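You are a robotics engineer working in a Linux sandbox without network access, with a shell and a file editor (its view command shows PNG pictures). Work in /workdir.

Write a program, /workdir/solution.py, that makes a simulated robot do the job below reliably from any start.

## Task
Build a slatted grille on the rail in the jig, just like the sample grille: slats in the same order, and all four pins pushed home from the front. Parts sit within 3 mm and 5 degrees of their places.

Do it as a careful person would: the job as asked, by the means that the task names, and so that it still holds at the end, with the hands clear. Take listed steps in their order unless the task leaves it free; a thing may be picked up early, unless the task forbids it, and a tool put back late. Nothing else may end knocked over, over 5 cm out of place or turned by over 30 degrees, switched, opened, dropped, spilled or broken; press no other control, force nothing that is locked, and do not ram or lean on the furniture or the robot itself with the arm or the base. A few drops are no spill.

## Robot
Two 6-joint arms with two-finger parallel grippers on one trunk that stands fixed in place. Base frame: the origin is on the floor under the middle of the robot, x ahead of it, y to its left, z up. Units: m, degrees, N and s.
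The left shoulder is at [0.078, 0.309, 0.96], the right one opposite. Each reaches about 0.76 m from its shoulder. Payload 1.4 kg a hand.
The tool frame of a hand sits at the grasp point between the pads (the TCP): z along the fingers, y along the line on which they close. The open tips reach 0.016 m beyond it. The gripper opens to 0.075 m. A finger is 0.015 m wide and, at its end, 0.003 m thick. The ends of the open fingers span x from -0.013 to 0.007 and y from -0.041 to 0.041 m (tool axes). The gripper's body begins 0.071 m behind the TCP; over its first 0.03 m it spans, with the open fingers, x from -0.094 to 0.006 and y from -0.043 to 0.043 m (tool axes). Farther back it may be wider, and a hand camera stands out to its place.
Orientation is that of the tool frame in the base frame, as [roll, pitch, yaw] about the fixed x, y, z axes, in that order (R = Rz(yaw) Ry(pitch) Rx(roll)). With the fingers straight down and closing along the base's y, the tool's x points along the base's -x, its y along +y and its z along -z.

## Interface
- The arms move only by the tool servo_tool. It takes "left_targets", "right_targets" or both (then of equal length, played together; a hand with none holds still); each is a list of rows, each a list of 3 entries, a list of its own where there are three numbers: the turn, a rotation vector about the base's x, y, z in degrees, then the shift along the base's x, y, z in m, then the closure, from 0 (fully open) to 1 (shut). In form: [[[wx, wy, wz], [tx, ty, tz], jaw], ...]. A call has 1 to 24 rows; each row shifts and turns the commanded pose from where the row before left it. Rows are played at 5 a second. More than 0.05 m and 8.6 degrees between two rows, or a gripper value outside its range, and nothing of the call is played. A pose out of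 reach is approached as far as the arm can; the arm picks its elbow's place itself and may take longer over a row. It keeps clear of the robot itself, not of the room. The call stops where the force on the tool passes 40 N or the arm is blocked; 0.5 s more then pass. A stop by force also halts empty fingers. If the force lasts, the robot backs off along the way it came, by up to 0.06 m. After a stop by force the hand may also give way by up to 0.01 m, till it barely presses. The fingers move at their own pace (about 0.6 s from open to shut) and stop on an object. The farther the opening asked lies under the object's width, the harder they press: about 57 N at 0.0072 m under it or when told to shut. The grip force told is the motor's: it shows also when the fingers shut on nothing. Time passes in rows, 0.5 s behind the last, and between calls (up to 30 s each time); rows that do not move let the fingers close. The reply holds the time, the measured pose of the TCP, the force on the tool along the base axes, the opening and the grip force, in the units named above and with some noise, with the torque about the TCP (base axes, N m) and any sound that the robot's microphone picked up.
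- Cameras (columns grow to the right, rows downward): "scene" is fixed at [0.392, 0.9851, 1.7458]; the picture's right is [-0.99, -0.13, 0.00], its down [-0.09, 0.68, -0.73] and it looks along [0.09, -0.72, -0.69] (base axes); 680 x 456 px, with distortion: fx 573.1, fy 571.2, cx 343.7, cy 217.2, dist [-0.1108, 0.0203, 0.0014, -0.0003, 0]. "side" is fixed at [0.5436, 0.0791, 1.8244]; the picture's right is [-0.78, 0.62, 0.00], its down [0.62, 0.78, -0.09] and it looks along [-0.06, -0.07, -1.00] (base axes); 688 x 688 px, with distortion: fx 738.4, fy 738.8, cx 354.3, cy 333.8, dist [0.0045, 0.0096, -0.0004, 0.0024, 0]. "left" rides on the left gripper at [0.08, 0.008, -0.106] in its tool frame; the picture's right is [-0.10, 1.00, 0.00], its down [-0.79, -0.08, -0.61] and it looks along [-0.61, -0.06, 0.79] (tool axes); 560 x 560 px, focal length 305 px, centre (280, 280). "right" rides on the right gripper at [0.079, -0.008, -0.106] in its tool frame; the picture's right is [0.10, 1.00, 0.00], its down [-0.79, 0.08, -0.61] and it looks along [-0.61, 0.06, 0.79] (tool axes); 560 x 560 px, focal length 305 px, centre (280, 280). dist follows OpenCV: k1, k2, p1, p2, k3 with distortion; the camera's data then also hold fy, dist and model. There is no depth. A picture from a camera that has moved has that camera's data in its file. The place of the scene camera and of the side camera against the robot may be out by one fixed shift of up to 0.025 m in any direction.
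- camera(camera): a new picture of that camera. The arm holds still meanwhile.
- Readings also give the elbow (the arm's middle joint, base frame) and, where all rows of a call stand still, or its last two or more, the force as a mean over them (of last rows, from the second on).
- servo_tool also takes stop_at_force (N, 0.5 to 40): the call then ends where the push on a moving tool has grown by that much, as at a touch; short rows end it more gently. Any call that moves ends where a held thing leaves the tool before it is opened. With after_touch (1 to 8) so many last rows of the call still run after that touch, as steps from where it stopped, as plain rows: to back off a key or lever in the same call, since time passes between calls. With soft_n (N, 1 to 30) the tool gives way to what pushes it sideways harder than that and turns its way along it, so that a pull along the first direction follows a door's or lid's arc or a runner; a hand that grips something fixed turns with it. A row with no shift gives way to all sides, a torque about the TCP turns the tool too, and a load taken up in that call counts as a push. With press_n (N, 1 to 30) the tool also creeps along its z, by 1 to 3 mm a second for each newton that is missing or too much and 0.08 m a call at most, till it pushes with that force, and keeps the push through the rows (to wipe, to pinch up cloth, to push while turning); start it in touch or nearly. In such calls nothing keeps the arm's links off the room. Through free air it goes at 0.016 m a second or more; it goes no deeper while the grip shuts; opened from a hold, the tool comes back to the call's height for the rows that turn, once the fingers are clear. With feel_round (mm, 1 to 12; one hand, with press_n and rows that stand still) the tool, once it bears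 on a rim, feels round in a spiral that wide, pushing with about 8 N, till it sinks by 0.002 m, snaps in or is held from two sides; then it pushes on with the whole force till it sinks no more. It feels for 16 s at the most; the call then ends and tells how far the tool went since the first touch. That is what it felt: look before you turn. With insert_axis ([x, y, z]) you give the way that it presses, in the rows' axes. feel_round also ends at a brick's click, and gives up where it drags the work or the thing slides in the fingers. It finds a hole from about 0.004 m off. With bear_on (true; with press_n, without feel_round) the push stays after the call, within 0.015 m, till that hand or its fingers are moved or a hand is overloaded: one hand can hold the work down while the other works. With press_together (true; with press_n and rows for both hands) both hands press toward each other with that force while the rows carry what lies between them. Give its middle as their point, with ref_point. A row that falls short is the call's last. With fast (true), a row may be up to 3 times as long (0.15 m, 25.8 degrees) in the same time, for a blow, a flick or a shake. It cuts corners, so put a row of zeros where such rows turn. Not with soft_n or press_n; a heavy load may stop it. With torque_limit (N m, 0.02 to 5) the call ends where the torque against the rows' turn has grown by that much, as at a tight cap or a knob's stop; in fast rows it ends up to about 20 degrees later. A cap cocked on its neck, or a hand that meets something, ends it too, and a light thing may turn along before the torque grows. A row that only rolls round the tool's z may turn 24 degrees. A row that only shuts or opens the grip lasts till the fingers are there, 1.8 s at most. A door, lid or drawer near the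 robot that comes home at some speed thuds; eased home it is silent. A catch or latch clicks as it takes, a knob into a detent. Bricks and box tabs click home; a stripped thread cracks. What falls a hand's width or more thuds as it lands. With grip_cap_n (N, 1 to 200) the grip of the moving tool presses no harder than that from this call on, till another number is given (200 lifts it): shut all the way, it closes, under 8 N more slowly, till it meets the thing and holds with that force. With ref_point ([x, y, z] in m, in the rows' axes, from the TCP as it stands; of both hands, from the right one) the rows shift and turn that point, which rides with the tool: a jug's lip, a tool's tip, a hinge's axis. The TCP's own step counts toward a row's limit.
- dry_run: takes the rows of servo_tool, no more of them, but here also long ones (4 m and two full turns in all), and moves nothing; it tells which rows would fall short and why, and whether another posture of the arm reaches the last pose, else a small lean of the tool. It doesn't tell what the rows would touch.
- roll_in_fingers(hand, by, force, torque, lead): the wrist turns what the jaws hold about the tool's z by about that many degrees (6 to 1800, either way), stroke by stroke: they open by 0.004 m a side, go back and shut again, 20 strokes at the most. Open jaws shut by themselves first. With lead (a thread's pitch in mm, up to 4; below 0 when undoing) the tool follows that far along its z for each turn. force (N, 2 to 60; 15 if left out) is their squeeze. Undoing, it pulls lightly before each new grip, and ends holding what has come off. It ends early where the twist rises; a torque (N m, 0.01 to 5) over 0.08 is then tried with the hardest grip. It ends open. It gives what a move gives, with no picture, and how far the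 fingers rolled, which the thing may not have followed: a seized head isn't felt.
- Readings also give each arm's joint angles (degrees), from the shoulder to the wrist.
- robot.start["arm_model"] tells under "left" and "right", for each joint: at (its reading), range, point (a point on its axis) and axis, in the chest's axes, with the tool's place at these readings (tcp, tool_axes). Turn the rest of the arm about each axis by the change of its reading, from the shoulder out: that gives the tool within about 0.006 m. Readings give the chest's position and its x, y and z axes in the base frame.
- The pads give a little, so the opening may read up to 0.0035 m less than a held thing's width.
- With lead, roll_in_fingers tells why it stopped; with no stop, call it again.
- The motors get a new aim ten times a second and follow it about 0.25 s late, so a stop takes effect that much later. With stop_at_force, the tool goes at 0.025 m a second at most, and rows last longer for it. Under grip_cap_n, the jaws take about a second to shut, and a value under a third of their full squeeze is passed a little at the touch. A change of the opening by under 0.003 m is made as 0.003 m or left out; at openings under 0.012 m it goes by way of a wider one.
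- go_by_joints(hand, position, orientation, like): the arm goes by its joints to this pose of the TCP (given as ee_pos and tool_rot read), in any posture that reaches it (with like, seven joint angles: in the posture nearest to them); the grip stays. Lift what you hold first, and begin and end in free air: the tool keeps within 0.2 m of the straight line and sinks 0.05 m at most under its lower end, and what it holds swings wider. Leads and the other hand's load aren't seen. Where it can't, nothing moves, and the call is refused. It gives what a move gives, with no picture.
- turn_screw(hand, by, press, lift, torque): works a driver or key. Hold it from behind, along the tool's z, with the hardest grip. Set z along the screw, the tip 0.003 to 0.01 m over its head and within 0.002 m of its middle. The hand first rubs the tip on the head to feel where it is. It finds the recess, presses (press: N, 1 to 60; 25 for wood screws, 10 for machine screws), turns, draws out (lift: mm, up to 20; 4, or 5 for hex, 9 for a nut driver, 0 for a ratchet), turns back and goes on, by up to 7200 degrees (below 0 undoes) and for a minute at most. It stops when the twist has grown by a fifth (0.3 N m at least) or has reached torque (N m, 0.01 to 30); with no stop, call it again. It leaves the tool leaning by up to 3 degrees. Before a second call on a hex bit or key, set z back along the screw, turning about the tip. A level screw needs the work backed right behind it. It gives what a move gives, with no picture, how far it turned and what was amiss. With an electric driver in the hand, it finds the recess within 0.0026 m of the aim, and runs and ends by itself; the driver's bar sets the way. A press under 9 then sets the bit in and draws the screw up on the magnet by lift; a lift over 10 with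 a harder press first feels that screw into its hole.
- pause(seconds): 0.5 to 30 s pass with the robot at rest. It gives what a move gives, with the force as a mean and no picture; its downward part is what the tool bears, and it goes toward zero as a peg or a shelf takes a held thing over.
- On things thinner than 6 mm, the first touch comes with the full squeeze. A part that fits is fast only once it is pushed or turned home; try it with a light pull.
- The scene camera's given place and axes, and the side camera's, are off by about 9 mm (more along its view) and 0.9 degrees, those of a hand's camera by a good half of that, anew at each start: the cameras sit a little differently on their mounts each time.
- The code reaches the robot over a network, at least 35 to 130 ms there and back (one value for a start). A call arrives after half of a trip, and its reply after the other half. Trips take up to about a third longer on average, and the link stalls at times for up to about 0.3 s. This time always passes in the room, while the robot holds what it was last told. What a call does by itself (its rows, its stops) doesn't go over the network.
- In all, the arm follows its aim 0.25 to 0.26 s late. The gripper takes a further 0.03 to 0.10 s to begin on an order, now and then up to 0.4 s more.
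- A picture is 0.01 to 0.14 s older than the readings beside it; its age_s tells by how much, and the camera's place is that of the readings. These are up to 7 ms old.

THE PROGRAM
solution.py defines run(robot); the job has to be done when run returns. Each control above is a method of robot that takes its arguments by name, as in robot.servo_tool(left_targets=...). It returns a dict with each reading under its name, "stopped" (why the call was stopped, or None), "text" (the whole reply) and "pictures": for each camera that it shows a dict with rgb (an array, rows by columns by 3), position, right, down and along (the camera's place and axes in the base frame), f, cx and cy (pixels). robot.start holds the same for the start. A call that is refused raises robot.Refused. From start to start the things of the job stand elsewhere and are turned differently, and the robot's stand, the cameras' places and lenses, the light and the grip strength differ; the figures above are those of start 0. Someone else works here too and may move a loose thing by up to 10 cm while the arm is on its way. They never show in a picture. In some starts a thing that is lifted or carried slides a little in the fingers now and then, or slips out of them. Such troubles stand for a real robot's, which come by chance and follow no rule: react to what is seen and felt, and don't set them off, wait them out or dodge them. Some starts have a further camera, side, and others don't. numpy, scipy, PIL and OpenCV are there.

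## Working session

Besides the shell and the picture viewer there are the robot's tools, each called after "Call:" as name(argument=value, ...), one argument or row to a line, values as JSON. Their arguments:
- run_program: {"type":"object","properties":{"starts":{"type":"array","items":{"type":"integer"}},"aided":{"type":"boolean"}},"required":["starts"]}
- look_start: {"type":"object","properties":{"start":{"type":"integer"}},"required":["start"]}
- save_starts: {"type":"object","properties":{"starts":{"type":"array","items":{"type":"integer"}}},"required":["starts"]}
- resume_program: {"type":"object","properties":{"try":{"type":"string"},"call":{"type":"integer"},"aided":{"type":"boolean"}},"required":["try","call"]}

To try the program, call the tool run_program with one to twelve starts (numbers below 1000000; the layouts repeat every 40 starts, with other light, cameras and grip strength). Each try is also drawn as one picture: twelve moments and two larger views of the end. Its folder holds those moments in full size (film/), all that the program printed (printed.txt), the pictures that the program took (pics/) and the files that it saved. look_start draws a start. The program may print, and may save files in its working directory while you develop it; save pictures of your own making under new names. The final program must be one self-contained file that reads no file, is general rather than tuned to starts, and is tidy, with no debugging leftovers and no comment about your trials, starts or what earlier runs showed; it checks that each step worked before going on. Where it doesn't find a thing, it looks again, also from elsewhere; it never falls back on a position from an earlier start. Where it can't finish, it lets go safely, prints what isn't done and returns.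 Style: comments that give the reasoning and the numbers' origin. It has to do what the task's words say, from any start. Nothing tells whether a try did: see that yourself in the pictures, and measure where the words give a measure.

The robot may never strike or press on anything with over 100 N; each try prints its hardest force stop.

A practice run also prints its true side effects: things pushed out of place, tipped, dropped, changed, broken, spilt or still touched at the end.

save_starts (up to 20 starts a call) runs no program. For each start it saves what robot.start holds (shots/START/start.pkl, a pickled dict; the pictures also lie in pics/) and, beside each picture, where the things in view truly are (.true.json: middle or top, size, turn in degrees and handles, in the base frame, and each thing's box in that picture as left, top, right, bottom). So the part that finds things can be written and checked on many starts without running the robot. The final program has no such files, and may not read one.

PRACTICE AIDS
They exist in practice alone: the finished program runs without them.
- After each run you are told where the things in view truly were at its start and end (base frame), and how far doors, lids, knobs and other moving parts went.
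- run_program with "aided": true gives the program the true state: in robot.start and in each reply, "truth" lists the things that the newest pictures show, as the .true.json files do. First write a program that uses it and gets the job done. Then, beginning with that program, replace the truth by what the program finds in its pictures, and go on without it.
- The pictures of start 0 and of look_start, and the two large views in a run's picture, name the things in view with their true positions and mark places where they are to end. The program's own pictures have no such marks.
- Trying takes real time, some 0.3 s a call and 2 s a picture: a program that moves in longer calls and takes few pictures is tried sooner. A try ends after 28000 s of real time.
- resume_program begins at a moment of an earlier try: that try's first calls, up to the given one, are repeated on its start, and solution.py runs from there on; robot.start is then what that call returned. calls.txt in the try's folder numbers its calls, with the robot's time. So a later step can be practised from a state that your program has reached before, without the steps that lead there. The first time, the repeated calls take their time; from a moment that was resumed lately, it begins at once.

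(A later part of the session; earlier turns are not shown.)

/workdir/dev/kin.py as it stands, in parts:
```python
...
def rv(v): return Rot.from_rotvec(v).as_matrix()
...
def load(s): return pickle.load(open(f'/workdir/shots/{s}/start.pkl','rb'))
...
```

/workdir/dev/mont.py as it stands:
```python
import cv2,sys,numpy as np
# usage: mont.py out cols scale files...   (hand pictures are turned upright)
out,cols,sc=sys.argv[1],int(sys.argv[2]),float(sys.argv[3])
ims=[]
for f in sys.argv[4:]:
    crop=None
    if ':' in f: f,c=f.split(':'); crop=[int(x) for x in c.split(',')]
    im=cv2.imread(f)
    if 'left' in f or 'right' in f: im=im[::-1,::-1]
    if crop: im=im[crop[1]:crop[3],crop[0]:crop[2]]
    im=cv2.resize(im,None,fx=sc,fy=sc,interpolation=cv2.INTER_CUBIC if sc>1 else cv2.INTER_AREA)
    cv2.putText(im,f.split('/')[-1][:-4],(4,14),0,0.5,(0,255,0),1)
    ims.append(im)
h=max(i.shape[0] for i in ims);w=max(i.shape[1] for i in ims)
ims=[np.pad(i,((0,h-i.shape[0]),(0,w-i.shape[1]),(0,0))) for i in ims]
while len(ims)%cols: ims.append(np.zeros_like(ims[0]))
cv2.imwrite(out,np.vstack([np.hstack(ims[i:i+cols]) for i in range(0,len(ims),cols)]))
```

Call:
run_program(
  starts=[2,17,25],
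  aided=true,
)

```text
start 2: the program ran to its end; ended at 147 s after 114 calls; force stops 0; side effects: none; picture: runs/005_start2/film.png
truly, at the start (base frame, m): grille stile middle [0.251, -0.079, 0.749], turned 10.0 degrees; grille stile middle [0.363, -0.015, 0.749], turned 6.0 degrees; white slat middle [0.255, -0.3, 0.754], turned -90.0 degrees; beech slat middle [0.255, 0.24, 0.758], turned -90.0 degrees; walnut slat middle [0.407, -0.3, 0.754], turned -90.0 degrees; beech slat middle [0.293, 0.24, 0.758], turned -90.0 degrees; white slat middle [0.293, -0.3, 0.754], turned -90.0 degrees; beech slat middle [0.331, 0.24, 0.758], turned -90.0 degrees; white slat middle [0.331, -0.3, 0.754], turned -90.0 degrees; beech slat middle [0.369, 0.24, 0.758], turned -90.0 degrees; walnut slat middle [0.445, -0.3, 0.754], turned -90.0 degrees; beech slat middle [0.407, 0.24, 0.758], turned -90.0 degrees; white slat middle [0.369, -0.3, 0.754], turned -90.0 degrees; top grille rail middle [0.629, -0.283, 0.756], turned -58.0 degrees; walnut pin middle [0.52, 0.307, 0.757], turned -90.0 degrees; walnut pin middle [0.52, 0.262, 0.757], turned -90.0 degrees
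truly, at the end (base frame, m): grille stile middle [0.251, -0.079, 0.749], turned 10.0 degrees; grille stile middle [0.363, -0.015, 0.749], turned 6.0 degrees; white slat middle [0.255, -0.3, 0.754], turned -90.0 degrees; beech slat middle [0.255, 0.24, 0.758], turned -90.0 degrees; walnut slat middle [0.407, -0.3, 0.754], turned -90.0 degrees; beech slat middle [0.293, 0.24, 0.758], turned -90.0 degrees; white slat middle [0.293, -0.3, 0.754], turned -90.0 degrees; beech slat middle [0.331, 0.24, 0.758], turned -90.0 degrees; white slat middle [0.331, -0.3, 0.754], turned -90.0 degrees; beech slat middle [0.369, 0.24, 0.758], turned -90.0 degrees; walnut slat middle [0.445, -0.3, 0.754], turned -90.0 degrees; beech slat middle [0.407, 0.24, 0.758], turned -90.0 degrees; white slat middle [0.369, -0.3, 0.754], turned -90.0 degrees; top grille rail middle [0.629, -0.283, 0.756], turned -58.0 degrees; walnut pin middle [0.52, 0.307, 0.757], turned -90.0 degrees; walnut pin middle [0.52, 0.262, 0.757], turned -90.0 degrees
1.2  1.5] [-0.  -0.4  0.1] [0.1, 0.9, 1.5] 0.0 38.9 None
pic 37 right
 -> 93.7 right [ 0.0965 -0.1708  0.2246] err [-0.2  0.5  1.7] [ 0.3 -0.2  0.1] [1.0, -1.2, 1.2] 0.075 0.1 None
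pic 38 right
 -> 96.3 right [ 0.0229 -0.1168  0.239 ] err [0.8 0.  0.6] [-0.2 -0.3 -0.1] [0.0, -1.2, -1.5] 0.0 41.8 None
pic 39 right
 -> 98.6 right [ 0.1784 -0.1115  0.2171] err [-0.7  1.8  0.7] [ 0.3 -0.4  0.4] [-2.1, -1.3, -2.0] 0.075 0.1 None
pic 40 right
 -> 100.9 right [ 0.0691 -0.1304  0.2149] err [ 1.3 -0.7 -0.7] [-0.4  0.  -0.6] [1.3, 0.5, 0.1] 0.0 39.0 None
pic 41 right
 -> 103.2 right [ 0.0918 -0.1152  0.2487] err [-0.7  0.3  0.7] [ 0.3 -0.4 -0.1] [-1.5, -1.1, -1.1] 0.075 0.0 None
pic 42 right
 -> 106.9 right [ 0.0222 -0.088   0.2074] err [-0.7 -0.2 -0.8] [-0.4  0.4  0.3] [1.4, 0.3, 0.8] 0.0 42.8 None
pic 43 right
 -> 109.4 right [ 0.1216 -0.0973  0.2536] err [-0.8  0.8 -1.4] [-0.  -0.3 -0.1] [-2.9, -1.4, -1.3] 0.0747 0.0 None
pic 44 right
 -> 111.7 right [ 0.038  -0.2175  0.2178] err [ 3.4 -2.5 -1. ] [-0.  -0.2 -0.1] [2.2, 0.8, 0.9] 0.0 41.5 None
pic 45 right
 -> 114.6 right [ 0.0368 -0.0598  0.2343] err [ 0.5 -1.   2.4] [ 0.1 -0.5  0.3] [-2.3, -2.1, -1.6] 0.0748 0.1 None
pic 46 right
 -> 116.7 right [ 0.0053 -0.0081  0.2416] err [-0.3  0.7 -3.4] [-0.3  0.5  0.4] [-0.8, -1.0, -0.6] 0.0 42.0 None
pic 47 right
 -> 119.2 right [ 0.0301 -0.098   0.2329] err [-0.3  0.5  0.8] [-0.2  0.   0. ] [2.5, 3.4, 2.5] 0.0747 0.1 None
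pic 48 right
 -> 121.3 right [ 0.1486 -0.0641  0.2371] err [-2.5  1.2  0.7] [ 0.  -0.3  0.7] [-2.4, -1.2, -0.8] 0.0 42.2 None
pic 49 right
 -> 123.6 right [ 0.0937 -0.2687  0.2813] err [-1.3  0.3  1.3] [-0.   0.1  0.1] [4.6, 1.1, 3.6] 0.0 42.6 None
 -> 127.0 right [ 0.1455 -0.0891  0.3595] err [ 0.5 -0.1 -0.5] [-0.3 -0.2 -0.2] [-7.7, -0.7, -5.1] 0.075 0.0 None
 -> 130.6 left [0.2131 0.1302 0.3569] err [-1.9 -0.8 -3.1] [0.2 0.2 0. ] [-2.0, 2.3, -0.6] 0.075 0.1 None
pic 50 right
 -> 134.3 left [0.2162 0.1314 0.3634] err [1.2 0.4 3.4] [-0.2  0.1 -0.2] [-0.3, 0.5, 0.8] 0.0 38.9 None
pic 51 right
 -> 136.0 left [0.216  0.1313 0.3624] err [1.  0.3 2.4] [-0.3  0.1 -0.2] [-0.1, 1.4, 0.3] 0.075 0.1 None
pic 52 right
 -> 141.5 left [0.2152 0.1304 0.3639] err [ 0.2 -0.6  3.9] [ 0.3 -0.3  0.2] [-0.2, -0.7, -1.0] 0.075 0.1 None
 -> 142.9 left [0.215  0.1314 0.3631] err [0.  0.4 3.1] [ 0.2 -0.2  0.1] [-0.6, -0.1, 0.5] 0.075 0.1 None
pic 53 right
 -> 147.0 left [0.2157 0.1305 0.3592] err [ 0.7 -0.5 -0.8] [-0.4 -0.1  0.2] [-0.7, -0.6, -0.8] 0.075 0.1 None
pic 54 right

start 17: the program ran to its end; ended at 151 s after 114 calls; force stops 0; side effects: none; picture: runs/005_start17/film.png
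truly, at the start (base frame, m): grille stile middle [0.304, 0.042, 0.749], turned -12.0 degrees; grille stile middle [0.415, -0.002, 0.749], turned -1.0 degrees; white slat middle [0.305, -0.25, 0.754], turned -90.0 degrees; beech slat middle [0.305, 0.29, 0.758], turned -90.0 degrees; walnut slat middle [0.457, -0.25, 0.754], turned -90.0 degrees; beech slat middle [0.343, 0.29, 0.758], turned -90.0 degrees; white slat middle [0.343, -0.25, 0.754], turned -90.0 degrees; beech slat middle [0.381, 0.29, 0.758], turned -90.0 degrees; white slat middle [0.381, -0.25, 0.754], turned -90.0 degrees; beech slat middle [0.419, 0.29, 0.758], turned -90.0 degrees; walnut slat middle [0.495, -0.25, 0.754], turned -90.0 degrees; beech slat middle [0.457, 0.29, 0.758], turned -90.0 degrees; white slat middle [0.419, -0.25, 0.754], turned -90.0 degrees; top grille rail middle [0.709, -0.12, 0.756], turned -62.0 degrees; walnut pin middle [0.57, 0.358, 0.757], turned -90.0 degrees; walnut pin middle [0.57, 0.313, 0.757], turned -90.0 degrees
truly, at the end (base frame, m): grille stile middle [0.304, 0.042, 0.749], turned -12.0 degrees; grille stile middle [0.415, -0.002, 0.749], turned -1.0 degrees; white slat middle [0.305, -0.25, 0.754], turned -90.0 degrees; beech slat middle [0.305, 0.29, 0.758], turned -90.0 degrees; walnut slat middle [0.457, -0.25, 0.754], turned -90.0 degrees; beech slat middle [0.343, 0.29, 0.758], turned -90.0 degrees; white slat middle [0.343, -0.25, 0.754], turned -90.0 degrees; beech slat middle [0.381, 0.29, 0.758], turned -90.0 degrees; white slat middle [0.381, -0.25, 0.754], turned -90.0 degrees; beech slat middle [0.419, 0.29, 0.758], turned -90.0 degrees; walnut slat middle [0.495, -0.25, 0.754], turned -90.0 degrees; beech slat middle [0.457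, 0.29, 0.758], turned -90.0 degrees; white slat middle [0.419, -0.25, 0.754], turned -90.0 degrees; top grille rail middle [0.709, -0.12, 0.756], turned -62.0 degrees; walnut pin middle [0.57, 0.358, 0.757], turned -90.0 degrees; walnut pin middle [0.57, 0.313, 0.757], turned -90.0 degrees
8  0.8] [-0.2 -0.3 -0. ] [-1.4, -0.9, -0.6] 0.0 39.2 None
pic 37 right
 -> 95.9 right [ 0.1765 -0.1085  0.2196] err [-2.6  4.8  3.2] [ 0.4 -0.2  0.5] [-3.6, -1.7, -0.9] 0.0744 0.1 None
pic 38 right
 -> 98.2 right [ 0.0687 -0.1291  0.2154] err [ 0.9  0.6 -0.2] [-0.1  0.1 -0.5] [2.0, 1.3, 0.9] 0.0 43.7 None
pic 39 right
 -> 100.5 right [ 0.0914 -0.1139  0.2481] err [-1.1  1.6  0.1] [ 0.4  0.  -0.2] [-2.1, -1.7, -1.2] 0.0751 0.1 None
pic 40 right
 -> 104.3 right [ 0.0219 -0.0871  0.2073] err [-1.   0.7 -0.9] [-0.1  0.5  0.2] [1.4, 1.5, 0.3] 0.0 43.2 None
pic 41 right
 -> 106.8 right [ 0.1209 -0.097   0.2558] err [-1.5  1.1  0.8] [ 0.2 -0.5 -0.3] [-2.7, -2.0, -1.3] 0.0751 0.0 None
pic 42 right
 -> 109.2 right [ 0.0332 -0.2143  0.2181] err [-1.4  0.7 -0.7] [-0.3  0.2 -0.4] [0.9, 0.3, 0.6] 0.0 43.1 None
pic 43 right
 -> 112.5 right [ 0.0032 -0.0108  0.2459] err [-2.4 -2.   0.9] [-0.2 -0.2  0. ] [-1.2, -2.5, -1.9] 0.0751 0.1 None
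pic 44 right
 -> 115.1 right [ 0.0289 -0.0983  0.2309] err [-1.5  0.2 -1.2] [-0.3 -0.  -0.3] [0.6, 1.3, 0.7] 0.0 37.3 None
pic 45 right
 -> 117.2 right [ 0.1465 -0.0627  0.2386] err [-4.6  2.6  2.2] [ 0.2 -0.3  0.5] [-2.5, -2.3, -1.5] 0.0751 0.1 None
pic 46 right
 -> 119.7 right [ 0.1893 -0.0836  0.2273] err [-2.3  0.7 -2.9] [-0.4  0.3 -0.2] [0.9, 0.2, 0.0] 0.0 43.6 None
pic 47 right
 -> 121.8 right [ 0.0828 -0.0316  0.2046] err [-1.7  1.2  2.5] [0.5 0.2 0.3] [0.4, 0.8, 0.9] 0.0747 0.0 None
pic 48 right
 -> 124.0 right [0.0746 0.0205 0.2422] err [-1.9 -0.5  3.2] [0.5 0.1 0.3] [-0.7, -0.3, -0.4] 0.0 43.2 None
pic 49 right
 -> 127.1 right [ 0.0447 -0.3186  0.2777] err [-0.3  1.4 -2.3] [-0.3  0.3 -0. ] [4.3, 0.6, 2.0] 0.0 43.2 None
 -> 130.7 right [ 0.0937 -0.1401  0.3609] err [-1.3 -0.1  0.9] [ 0.1 -0.1 -0.5] [-8.7, 1.4, -6.7] 0.0751 0.0 None
 -> 134.3 left [0.166  0.0831 0.36  ] err [1.  3.1 0. ] [-0.   0.3  0. ] [-1.2, 1.9, -0.4] 0.0747 0.0 None
pic 50 right
 -> 138.1 left [0.1659 0.0803 0.3633] err [0.9 0.3 3.3] [-0.2 -0.2 -0.2] [0.7, 0.2, 1.2] 0.0 42.1 None
pic 51 right
 -> 139.8 left [0.1653 0.0809 0.3626] err [0.3 0.9 2.6] [-0.2 -0.2 -0.2] [0.2, 0.7, -0.2] 0.0744 0.1 None
pic 52 right
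 -> 145.3 left [0.1645 0.0787 0.3626] err [-0.5 -1.3  2.6] [ 0.1 -0.  -0.1] [0.1, 1.7, 1.9] 0.0744 0.0 None
 -> 146.8 left [0.1653 0.0798 0.3629] err [ 0.3 -0.2  2.9] [ 0.1 -0.3  0.1] [-0.3, -0.2, 1.2] 0.0744 0.1 None
pic 53 right
 -> 150.9 left [0.1651 0.0793 0.3572] err [ 0.1 -0.7 -2.8] [-0.   0.2  0.4] [-0.2, -0.4, -0.6] 0.0744 0.1 None
pic 54 right

start 25: the program ran to its end; ended at 150 s after 114 calls; force stops 0; side effects: none; picture: runs/005_start25/film.png
truly, at the start (base frame, m): grille stile middle [0.361, 0.032, 0.749], turned 6.0 degrees; grille stile middle [0.451, -0.01, 0.749], turned -1.0 degrees; white slat middle [0.355, -0.25, 0.754], turned -90.0 degrees; beech slat middle [0.355, 0.29, 0.758], turned -90.0 degrees; walnut slat middle [0.507, -0.25, 0.754], turned -90.0 degrees; beech slat middle [0.393, 0.29, 0.758], turned -90.0 degrees; white slat middle [0.393, -0.25, 0.754], turned -90.0 degrees; beech slat middle [0.431, 0.29, 0.758], turned -90.0 degrees; white slat middle [0.431, -0.25, 0.754], turned -90.0 degrees; beech slat middle [0.469, 0.29, 0.758], turned -90.0 degrees; walnut slat middle [0.545, -0.25, 0.754], turned -90.0 degrees; beech slat middle [0.507, 0.29, 0.758], turned -90.0 degrees; white slat middle [0.469, -0.25, 0.754], turned -90.0 degrees; top grille rail middle [0.635, -0.192, 0.756], turned -53.0 degrees; walnut pin middle [0.62, 0.357, 0.757], turned -90.0 degrees; walnut pin middle [0.62, 0.312, 0.757], turned -90.0 degrees
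truly, at the end (base frame, m): grille stile middle [0.361, 0.032, 0.749], turned 6.0 degrees; grille stile middle [0.451, -0.01, 0.749], turned -1.0 degrees; white slat middle [0.355, -0.25, 0.754], turned -90.0 degrees; beech slat middle [0.355, 0.29, 0.758], turned -90.0 degrees; walnut slat middle [0.507, -0.25, 0.754], turned -90.0 degrees; beech slat middle [0.393, 0.29, 0.758], turned -90.0 degrees; white slat middle [0.393, -0.25, 0.754], turned -90.0 degrees; beech slat middle [0.431, 0.29, 0.758], turned -90.0 degrees; white slat middle [0.431, -0.25, 0.754], turned -90.0 degrees; beech slat middle [0.469, 0.29, 0.758], turned -90.0 degrees; walnut slat middle [0.545, -0.25, 0.754], turned -90.0 degrees; beech slat middle [0.507, 0.29, 0.758], turned -90.0 degrees; white slat middle [0.469, -0.25, 0.754], turned -90.0 degrees; top grille rail middle [0.635, -0.192, 0.756], turned -53.0 degrees; walnut pin middle [0.62, 0.357, 0.757], turned -90.0 degrees; walnut pin middle [0.62, 0.312, 0.757], turned -90.0 degrees
r [-0.5  0.1  1.8] [ 0.7  0.1 -0.4] [-2.3, -1.6, -2.8] 0.0 41.0 None
pic 37 right
 -> 97.3 right [ 0.0225 -0.0894  0.2064] err [-0.4 -1.6 -1.8] [-0.2  0.3  0.1] [1.1, 0.5, 0.7] 0.075 0.0 None
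pic 38 right
 -> 99.9 right [ 0.1221 -0.0985  0.2558] err [-0.3 -0.4  0.8] [ 0.2 -0.2 -0.4] [-8.3, -3.7, -2.9] 0.0 40.4 None
pic 39 right
 -> 102.2 right [ 0.0337 -0.2158  0.2187] err [-0.9 -0.8 -0.1] [-0.1  0.8 -0.3] [2.1, 1.1, 0.4] 0.0745 0.0 None
pic 40 right
 -> 104.4 right [ 0.0307 -0.0996  0.2333] err [ 0.3 -1.1  1.2] [0.6 0.  0.1] [-2.5, -0.6, -0.8] 0.0 43.5 None
pic 41 right
 -> 106.5 right [ 0.1561 -0.0628  0.2463] err [5.  2.5 9.9] [ 1.3 -2.   0.4] [-7.7, -3.3, -2.9] 0.075 0.0 None
pic 42 right
 -> 109.1 right [ 0.1926 -0.0851  0.2289] err [ 1.  -0.8 -1.3] [-0.4  0.3 -0.4] [7.1, 4.1, 2.8] 0.0 41.2 None
pic 43 right
 -> 111.2 right [ 0.0842 -0.0347  0.1993] err [-0.3 -1.9 -2.8] [-0.1  0.5  0.2] [3.5, 3.0, 0.3] 0.075 0.0 None
pic 44 right
 -> 113.4 right [0.0767 0.0199 0.2405] err [ 0.2 -1.1  1.5] [0.4 0.2 0.1] [-2.5, -4.0, -1.9] 0.0 40.2 None
pic 45 right
 -> 116.1 right [ 0.1883 -0.1035  0.1991] err [-0.  -2.1 -1.1] [-0.5 -0.  -0.3] [-10.8, -4.3, -4.6] 0.0745 0.1 None
pic 46 right
 -> 118.3 right [ 0.0665 -0.1629  0.2527] err [3.7 0.3 2.5] [ 0.6 -0.3  0. ] [4.4, 1.7, 2.9] 0.0 42.9 None
pic 47 right
 -> 120.7 right [ 0.0696 -0.2096  0.2227] err [-0.5 -1.1  0.5] [-0.6  0.6  0.3] [1.7, 0.8, -0.1] 0.075 0.1 None
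pic 48 right
 -> 123.2 right [ 0.1899 -0.2535  0.2247] err [-1.8  0.4 -2.9] [ 0.1  0.8 -0.2] [-8.4, -1.9, -5.5] 0.0 40.8 None
pic 49 right
 -> 125.9 right [-0.0037 -0.3196  0.2802] err [ 1.3 -0.6  0.2] [0.2 0.6 0.4] [2.5, -0.7, 2.5] 0.0 41.0 None
 -> 129.3 right [ 0.0453 -0.1409  0.3606] err [ 0.3 -1.9  0.6] [-0.1 -0.5 -0.6] [-6.0, 0.2, -4.6] 0.075 0.0 None
 -> 133.0 left [0.1122 0.0836 0.3574] err [-2.8  2.6 -2.6] [-0.   0.5 -0.1] [-0.5, 0.8, -0.1] 0.075 0.0 None
pic 50 right
 -> 136.7 left [0.115  0.0828 0.3625] err [-0.   1.8  2.5] [-0.3 -0.2  0. ] [0.2, 0.7, 1.2] 0.0 42.9 None
pic 51 right
 -> 138.6 left [0.115  0.0827 0.3625] err [0.  1.7 2.5] [-0.3 -0.2  0. ] [-0.3, 0.4, 0.5] 0.0747 0.0 None
pic 52 right
 -> 144.2 left [0.1149 0.0816 0.3622] err [-0.1  0.6  2.2] [ 0.1 -0.3  0.2] [-0.7, -0.9, -4.1] 0.0747 0.0 None
 -> 145.6 left [0.1151 0.0817 0.3627] err [0.1 0.7 2.7] [0.4 0.1 0.2] [-0.2, 0.0, 1.3] 0.0747 0.1 None
pic 53 right
 -> 149.7 left [0.1148 0.081  0.3579] err [-0.2  0.  -2.1] [-0.5  0.   0.1] [-0.9, -0.4, 0.2] 0.0747 0.1 None
pic 54 right
```

```bash
cd /workdir; ls runs/005_start2 ; P=runs/005_start2/pics; python3 dev/mont.py dev/a.png 3 1.1 $(ls $P/*right.png | tail -5) $(ls $P/*right.png | sed -n 4p)
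```

```text
calls.txt
film
film.png
log.pkl
pics
printed.txt
solution.py
```

View /workdir/dev/a.png

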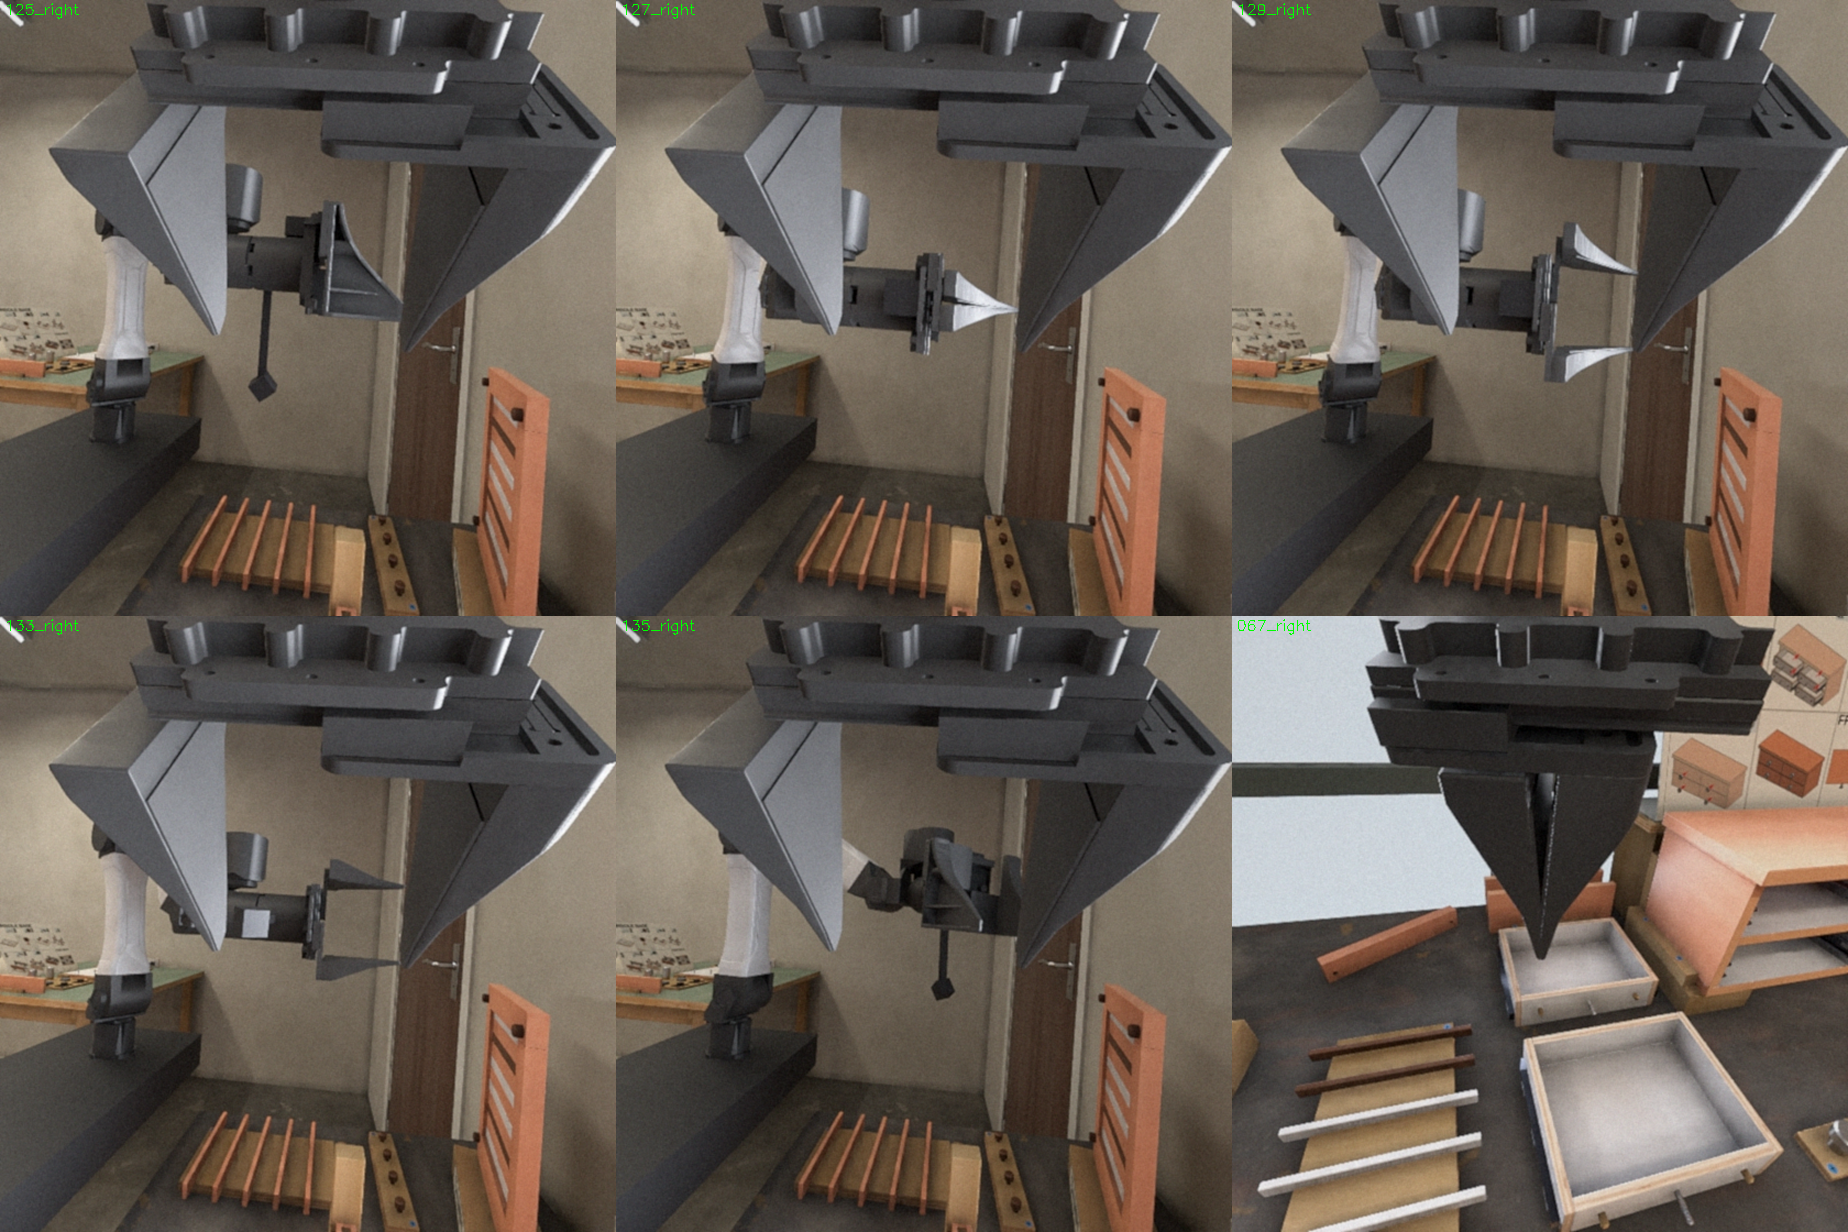

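```bash
cd /workdir; cat > dev/g1.py <<'E'
import pickle,cv2,numpy as np
L=pickle.load(open('/workdir/runs/005_start2/log.pkl','rb'))['log']
ims=[]
for h in('left','right'):
  for lo,hi in((.07,.08),(-1,.002)):
    a=[l['pic']['rgb'] for l in L if l['cam']==h and lo<l['read'][h+'_gripper_width']<hi]
    m=np.mean(a,0); m=(255*(m/200).clip(0,1)**.7).astype(np.uint8)[::-1,::-1,::-1][:340]
    m=cv2.resize(m,None,fx=1.75,fy=1.75,interpolation=cv2.INTER_CUBIC)
    ims.append(m)
cv2.imwrite('/workdir/dev/a.png',np.vstack([np.hstack(ims[:2]),np.hstack(ims[2:])]))
E
python3 dev/g1.py;  P=runs/005_start2/pics; python3 dev/mont.py dev/b.png 2 4 $P/125_right.png:170,140,400,380 $P/129_right.png:170,140,400,380
```

```text
(no output)
```

View /workdir/dev/a.png

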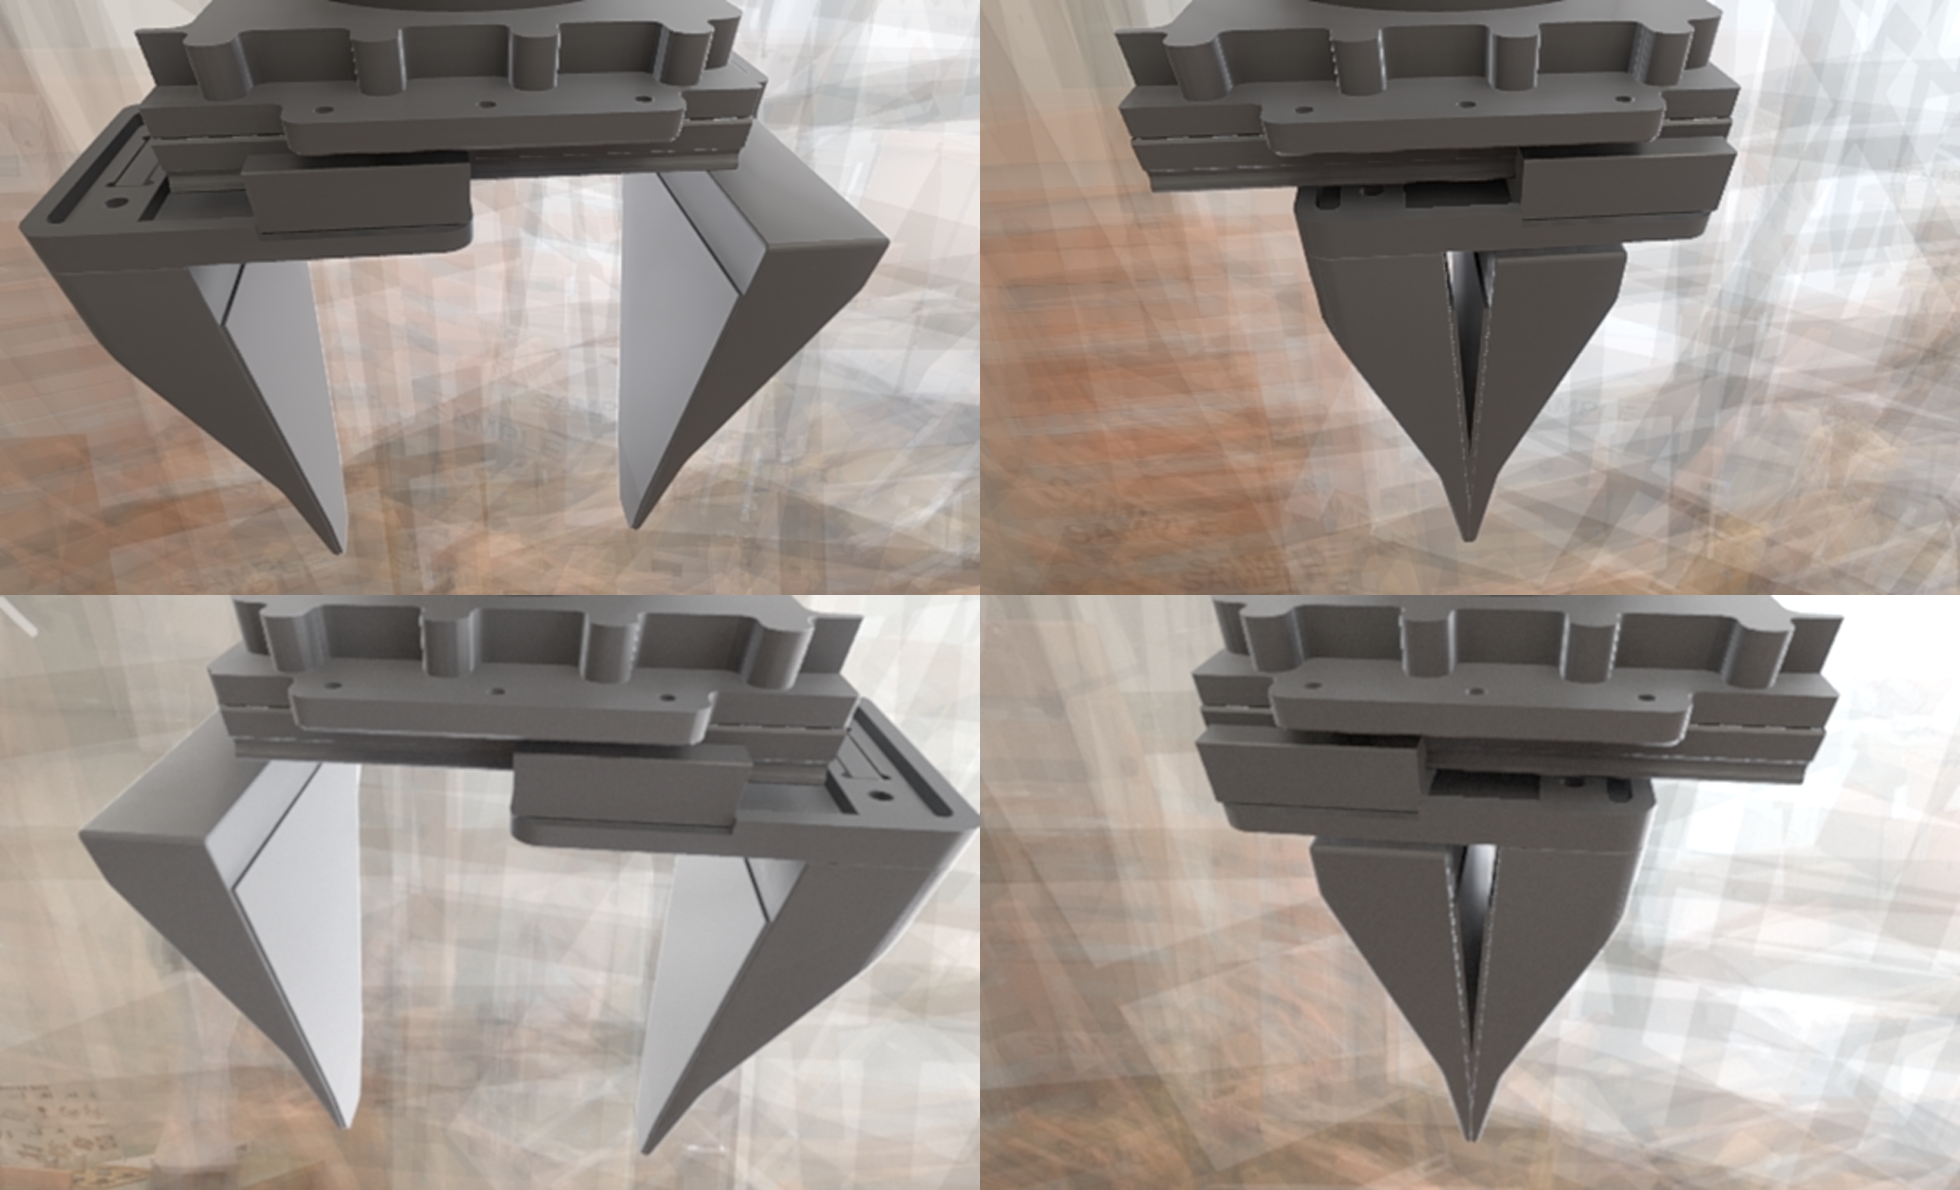

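View /workdir/dev/b.png

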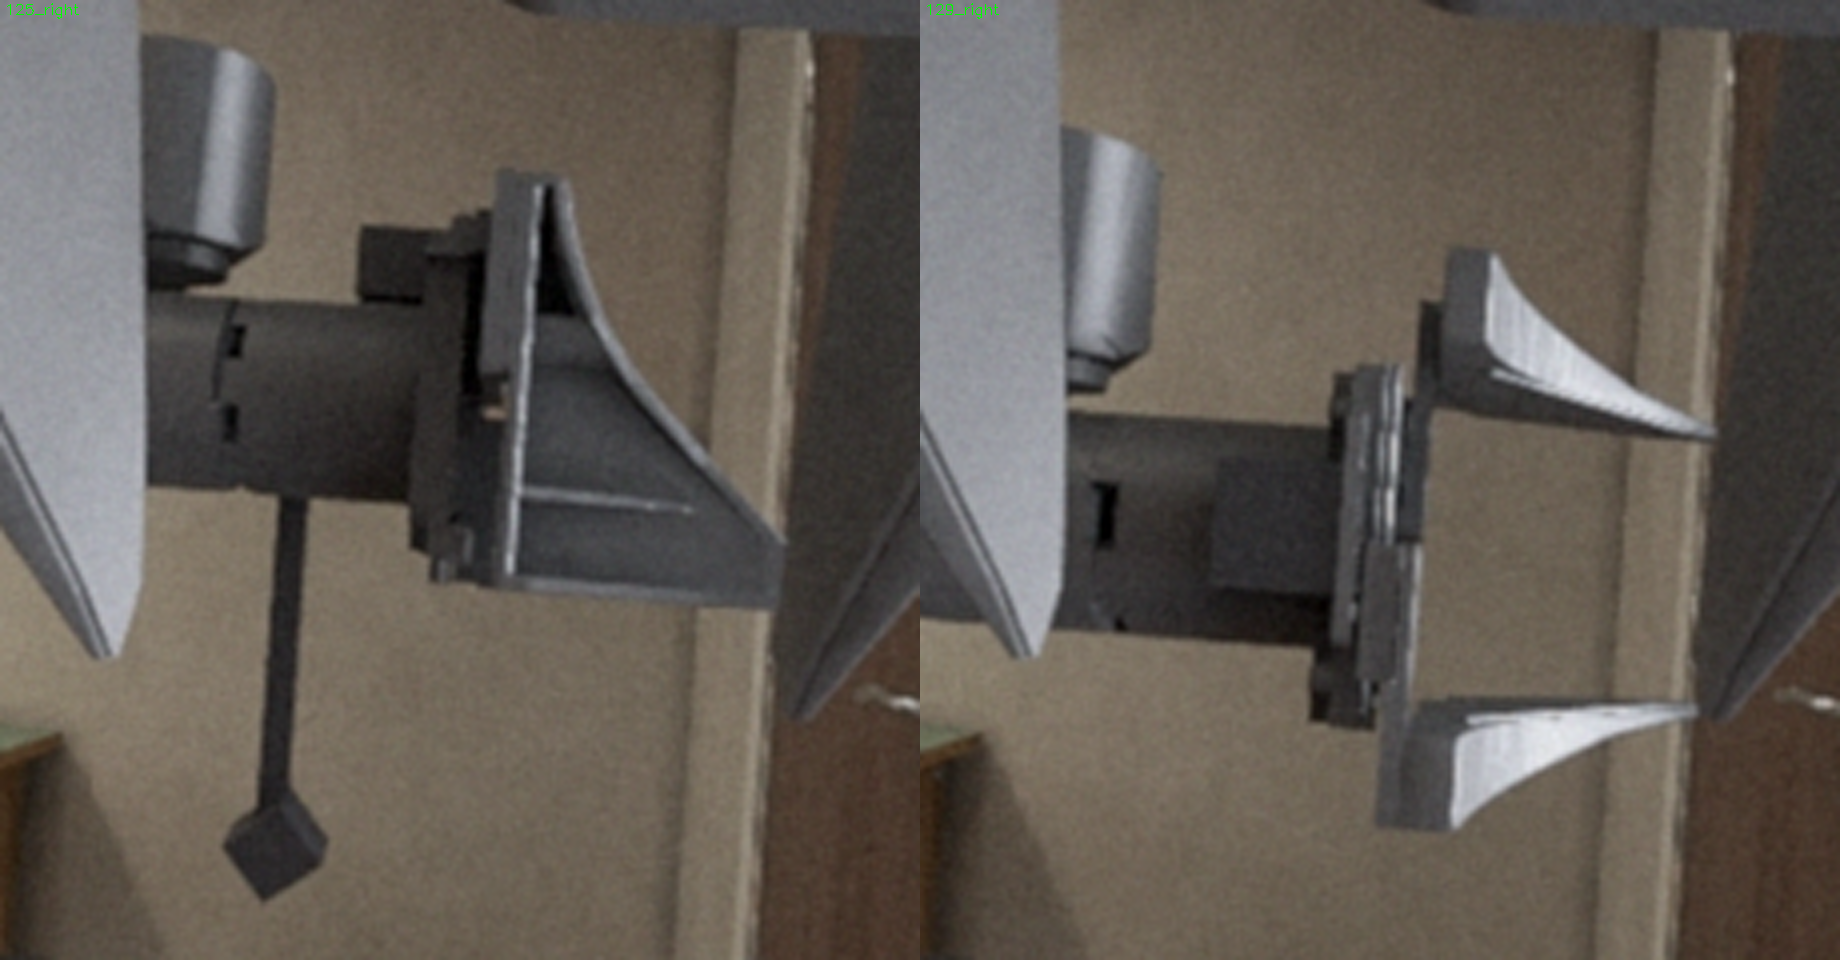

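```bash
cd /workdir/dev; cat > g2.py <<'E'
import numpy as np,pickle
from scipy.optimize import least_squares
from kin import *
np.set_printoptions(precision=4,suppress=True)
mount={}
for h in('left','right'):
    a=[]
    for s in range(40):
        d=load(s);c=d['pictures'][h];R=Rot.from_euler('xyz',d[h+'_tool_rot'],degrees=True).as_matrix()
        a.append(np.c_[R.T@np.array([c['right'],c['down'],c['along']]).T,R.T@(c['position']-d[h+'_ee_pos']),[c['f'],c['cx'],c['cy']]])
    print(np.mean(a,0),np.std(a,0).max(0)); 
    d=load(2);mount[h]=a[2]
O=[('left',.075,(0,0),{1:dict(tip=(336,553),k2=(284,492),bo=(50,275),pad=(224,325),far=(347,520)),-1:dict(tip=(638,528),k2=(690,457),k1=(862,291),bo=(889,241),bi=(768,249),pad=(741,294),far=(620,497))},dict(r0=(171,190),r1=(738,168),h0=(324,109),h1=(487,104),h2=(643,99))),
('left',0,(980,0),{1:dict(tip=(1465,541),k2=(1440,475),k1=(1322,317),bo=(1307,258),pad=(1452,310)),-1:dict(tip=(1475,541),k2=(1496,470),k1=(1619,300),bo=(1627,251),bi=(1496,259),pad=(1490,305))},{}),
('right',.075,(0,595),{1:dict(tip=(344,1128),k2=(288,1057),k1=(110,886),bo=(79,833),bi=(205,840),pad=(234,889),far=(361,1093)),-1:dict(tip=(650,1153),k2=(704,1090),pad=(770,922),far=(636,1118))},dict(r0=(236,757),r1=(828,783),h0=(333,686),h1=(497,691),h2=(668,698))),
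('right',0,(980,595),{1:dict(tip=(1467,1140),k2=(1444,1070),k1=(1319,893),bo=(1310,843),bi=(1446,852)),-1:dict(tip=(1478,1140),k2=(1503,1073),k1=(1622,915),bo=(1640,853))},{})]
names=['tip','k2','k1','bo','bi','pad','far','r0','r1','h0','h1','h2']
def res(x):
    r=list(x[:3]/.005)+list(x[3:6]/.003)+list(x[6:9]/.005)+list(x[9:12]/.003);P={n:x[12+3*i:15+3*i] for i,n in enumerate(names)}
    for h,w,off,f,b in O:
        k=6*(h=='right');m=mount[h];R=rv(x[k:k+3])@m[:,:3];t=m[:,3]+x[k+3:k+6]
        l=[((P[n]+[0,w/2,0])*[1,sg,1],uv) for sg in f for n,uv in f[sg].items()]+[(P[n],uv) for n,uv in b.items()]
        for p,uv in l:
            q=(p-t)@R; r+=list(q[:2]/q[2]*m[0,4]+279.5-(559-((np.array(uv)-off+.5)/1.75-.5)))
    return np.array(r)
s=least_squares(res,np.r_[np.zeros(12),np.tile([0,0,-.03],12)],loss='soft_l1');print(np.sort(np.abs(s.fun))[-8:],s.x[:12])
for i,n in enumerate(names):print(n,s.x[12+3*i:15+3*i])
E
python3 g2.py
cat > rect.py <<'E'
import numpy as np,cv2,sys
from kin import *
d=load(28);c=d['pictures']['side']
X,Y=np.meshgrid(np.arange(.55,-.08,-.0005),np.arange(.42,-.40,-.0005),indexing='ij')
P=np.stack([X+.405,Y+.07,X*0+.752],-1)
q=(P-c['position'])@np.array([c['right'],c['down'],c['along']]).T
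uv,_=cv2.projectPoints(q.reshape(-1,3)[::1].astype(np.float32)[:1],np.zeros(3),np.zeros(3),np.eye(3),c['dist'])
x=q[...,0]/q[...,2];y=q[...,1]/q[...,2];r=x*x+y*y;k=c['dist'];f=1+k[0]*r+k[1]*r*r
im=cv2.remap(c['rgb'],(x*f*c['f']+c['cx']).astype('f'),(y*f*c['fy']+c['cy']).astype('f'),cv2.INTER_CUBIC)
print(c['position']);cv2.imwrite('a.png',im[:,:,::-1])
E
python3 rect.py
```

```text
[[ -0.0977  -0.7871  -0.609    0.0798 305.1   ]
 [  0.9952  -0.0773  -0.0597   0.0078 280.    ]
 [ -0.0001  -0.612    0.7909  -0.1057 280.    ]] [0.001  0.001  0.0009 0.0011 0.    ]
[[  0.0973  -0.787   -0.6092   0.0795 305.1   ]
 [  0.9953   0.0768   0.0597  -0.0077 280.    ]
 [ -0.0002  -0.6121   0.7908  -0.1072 280.    ]] [0.0011 0.001  0.0011 0.0005 0.    ]
[1.7521 1.8208 2.0371 2.3428 2.3891 2.5385 3.062  3.4049] [ 0.0032 -0.0026  0.0007  0.0008 -0.0011 -0.0013 -0.0061  0.0026 -0.0037
 -0.0008  0.0006  0.0013]
tip [0.0077 0.0013 0.0089]
k2 [ 0.0086  0.0061 -0.0193]
k1 [ 0.0087  0.0229 -0.0591]
bo [ 0.0079  0.0231 -0.0672]
bi [ 0.0089  0.0035 -0.0672]
pad [ 0.0081  0.003  -0.0589]
far [-0.0027 -0.0009  0.0088]
r0 [-0.0499  0.0651 -0.0548]
r1 [-0.0789 -0.0805 -0.0428]
h0 [ 0.0021  0.0202 -0.0841]
h1 [ 0.0017 -0.     -0.084 ]
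h2 [ 0.0006 -0.0206 -0.0835]
[0.254  0.1578 1.826 ]
```

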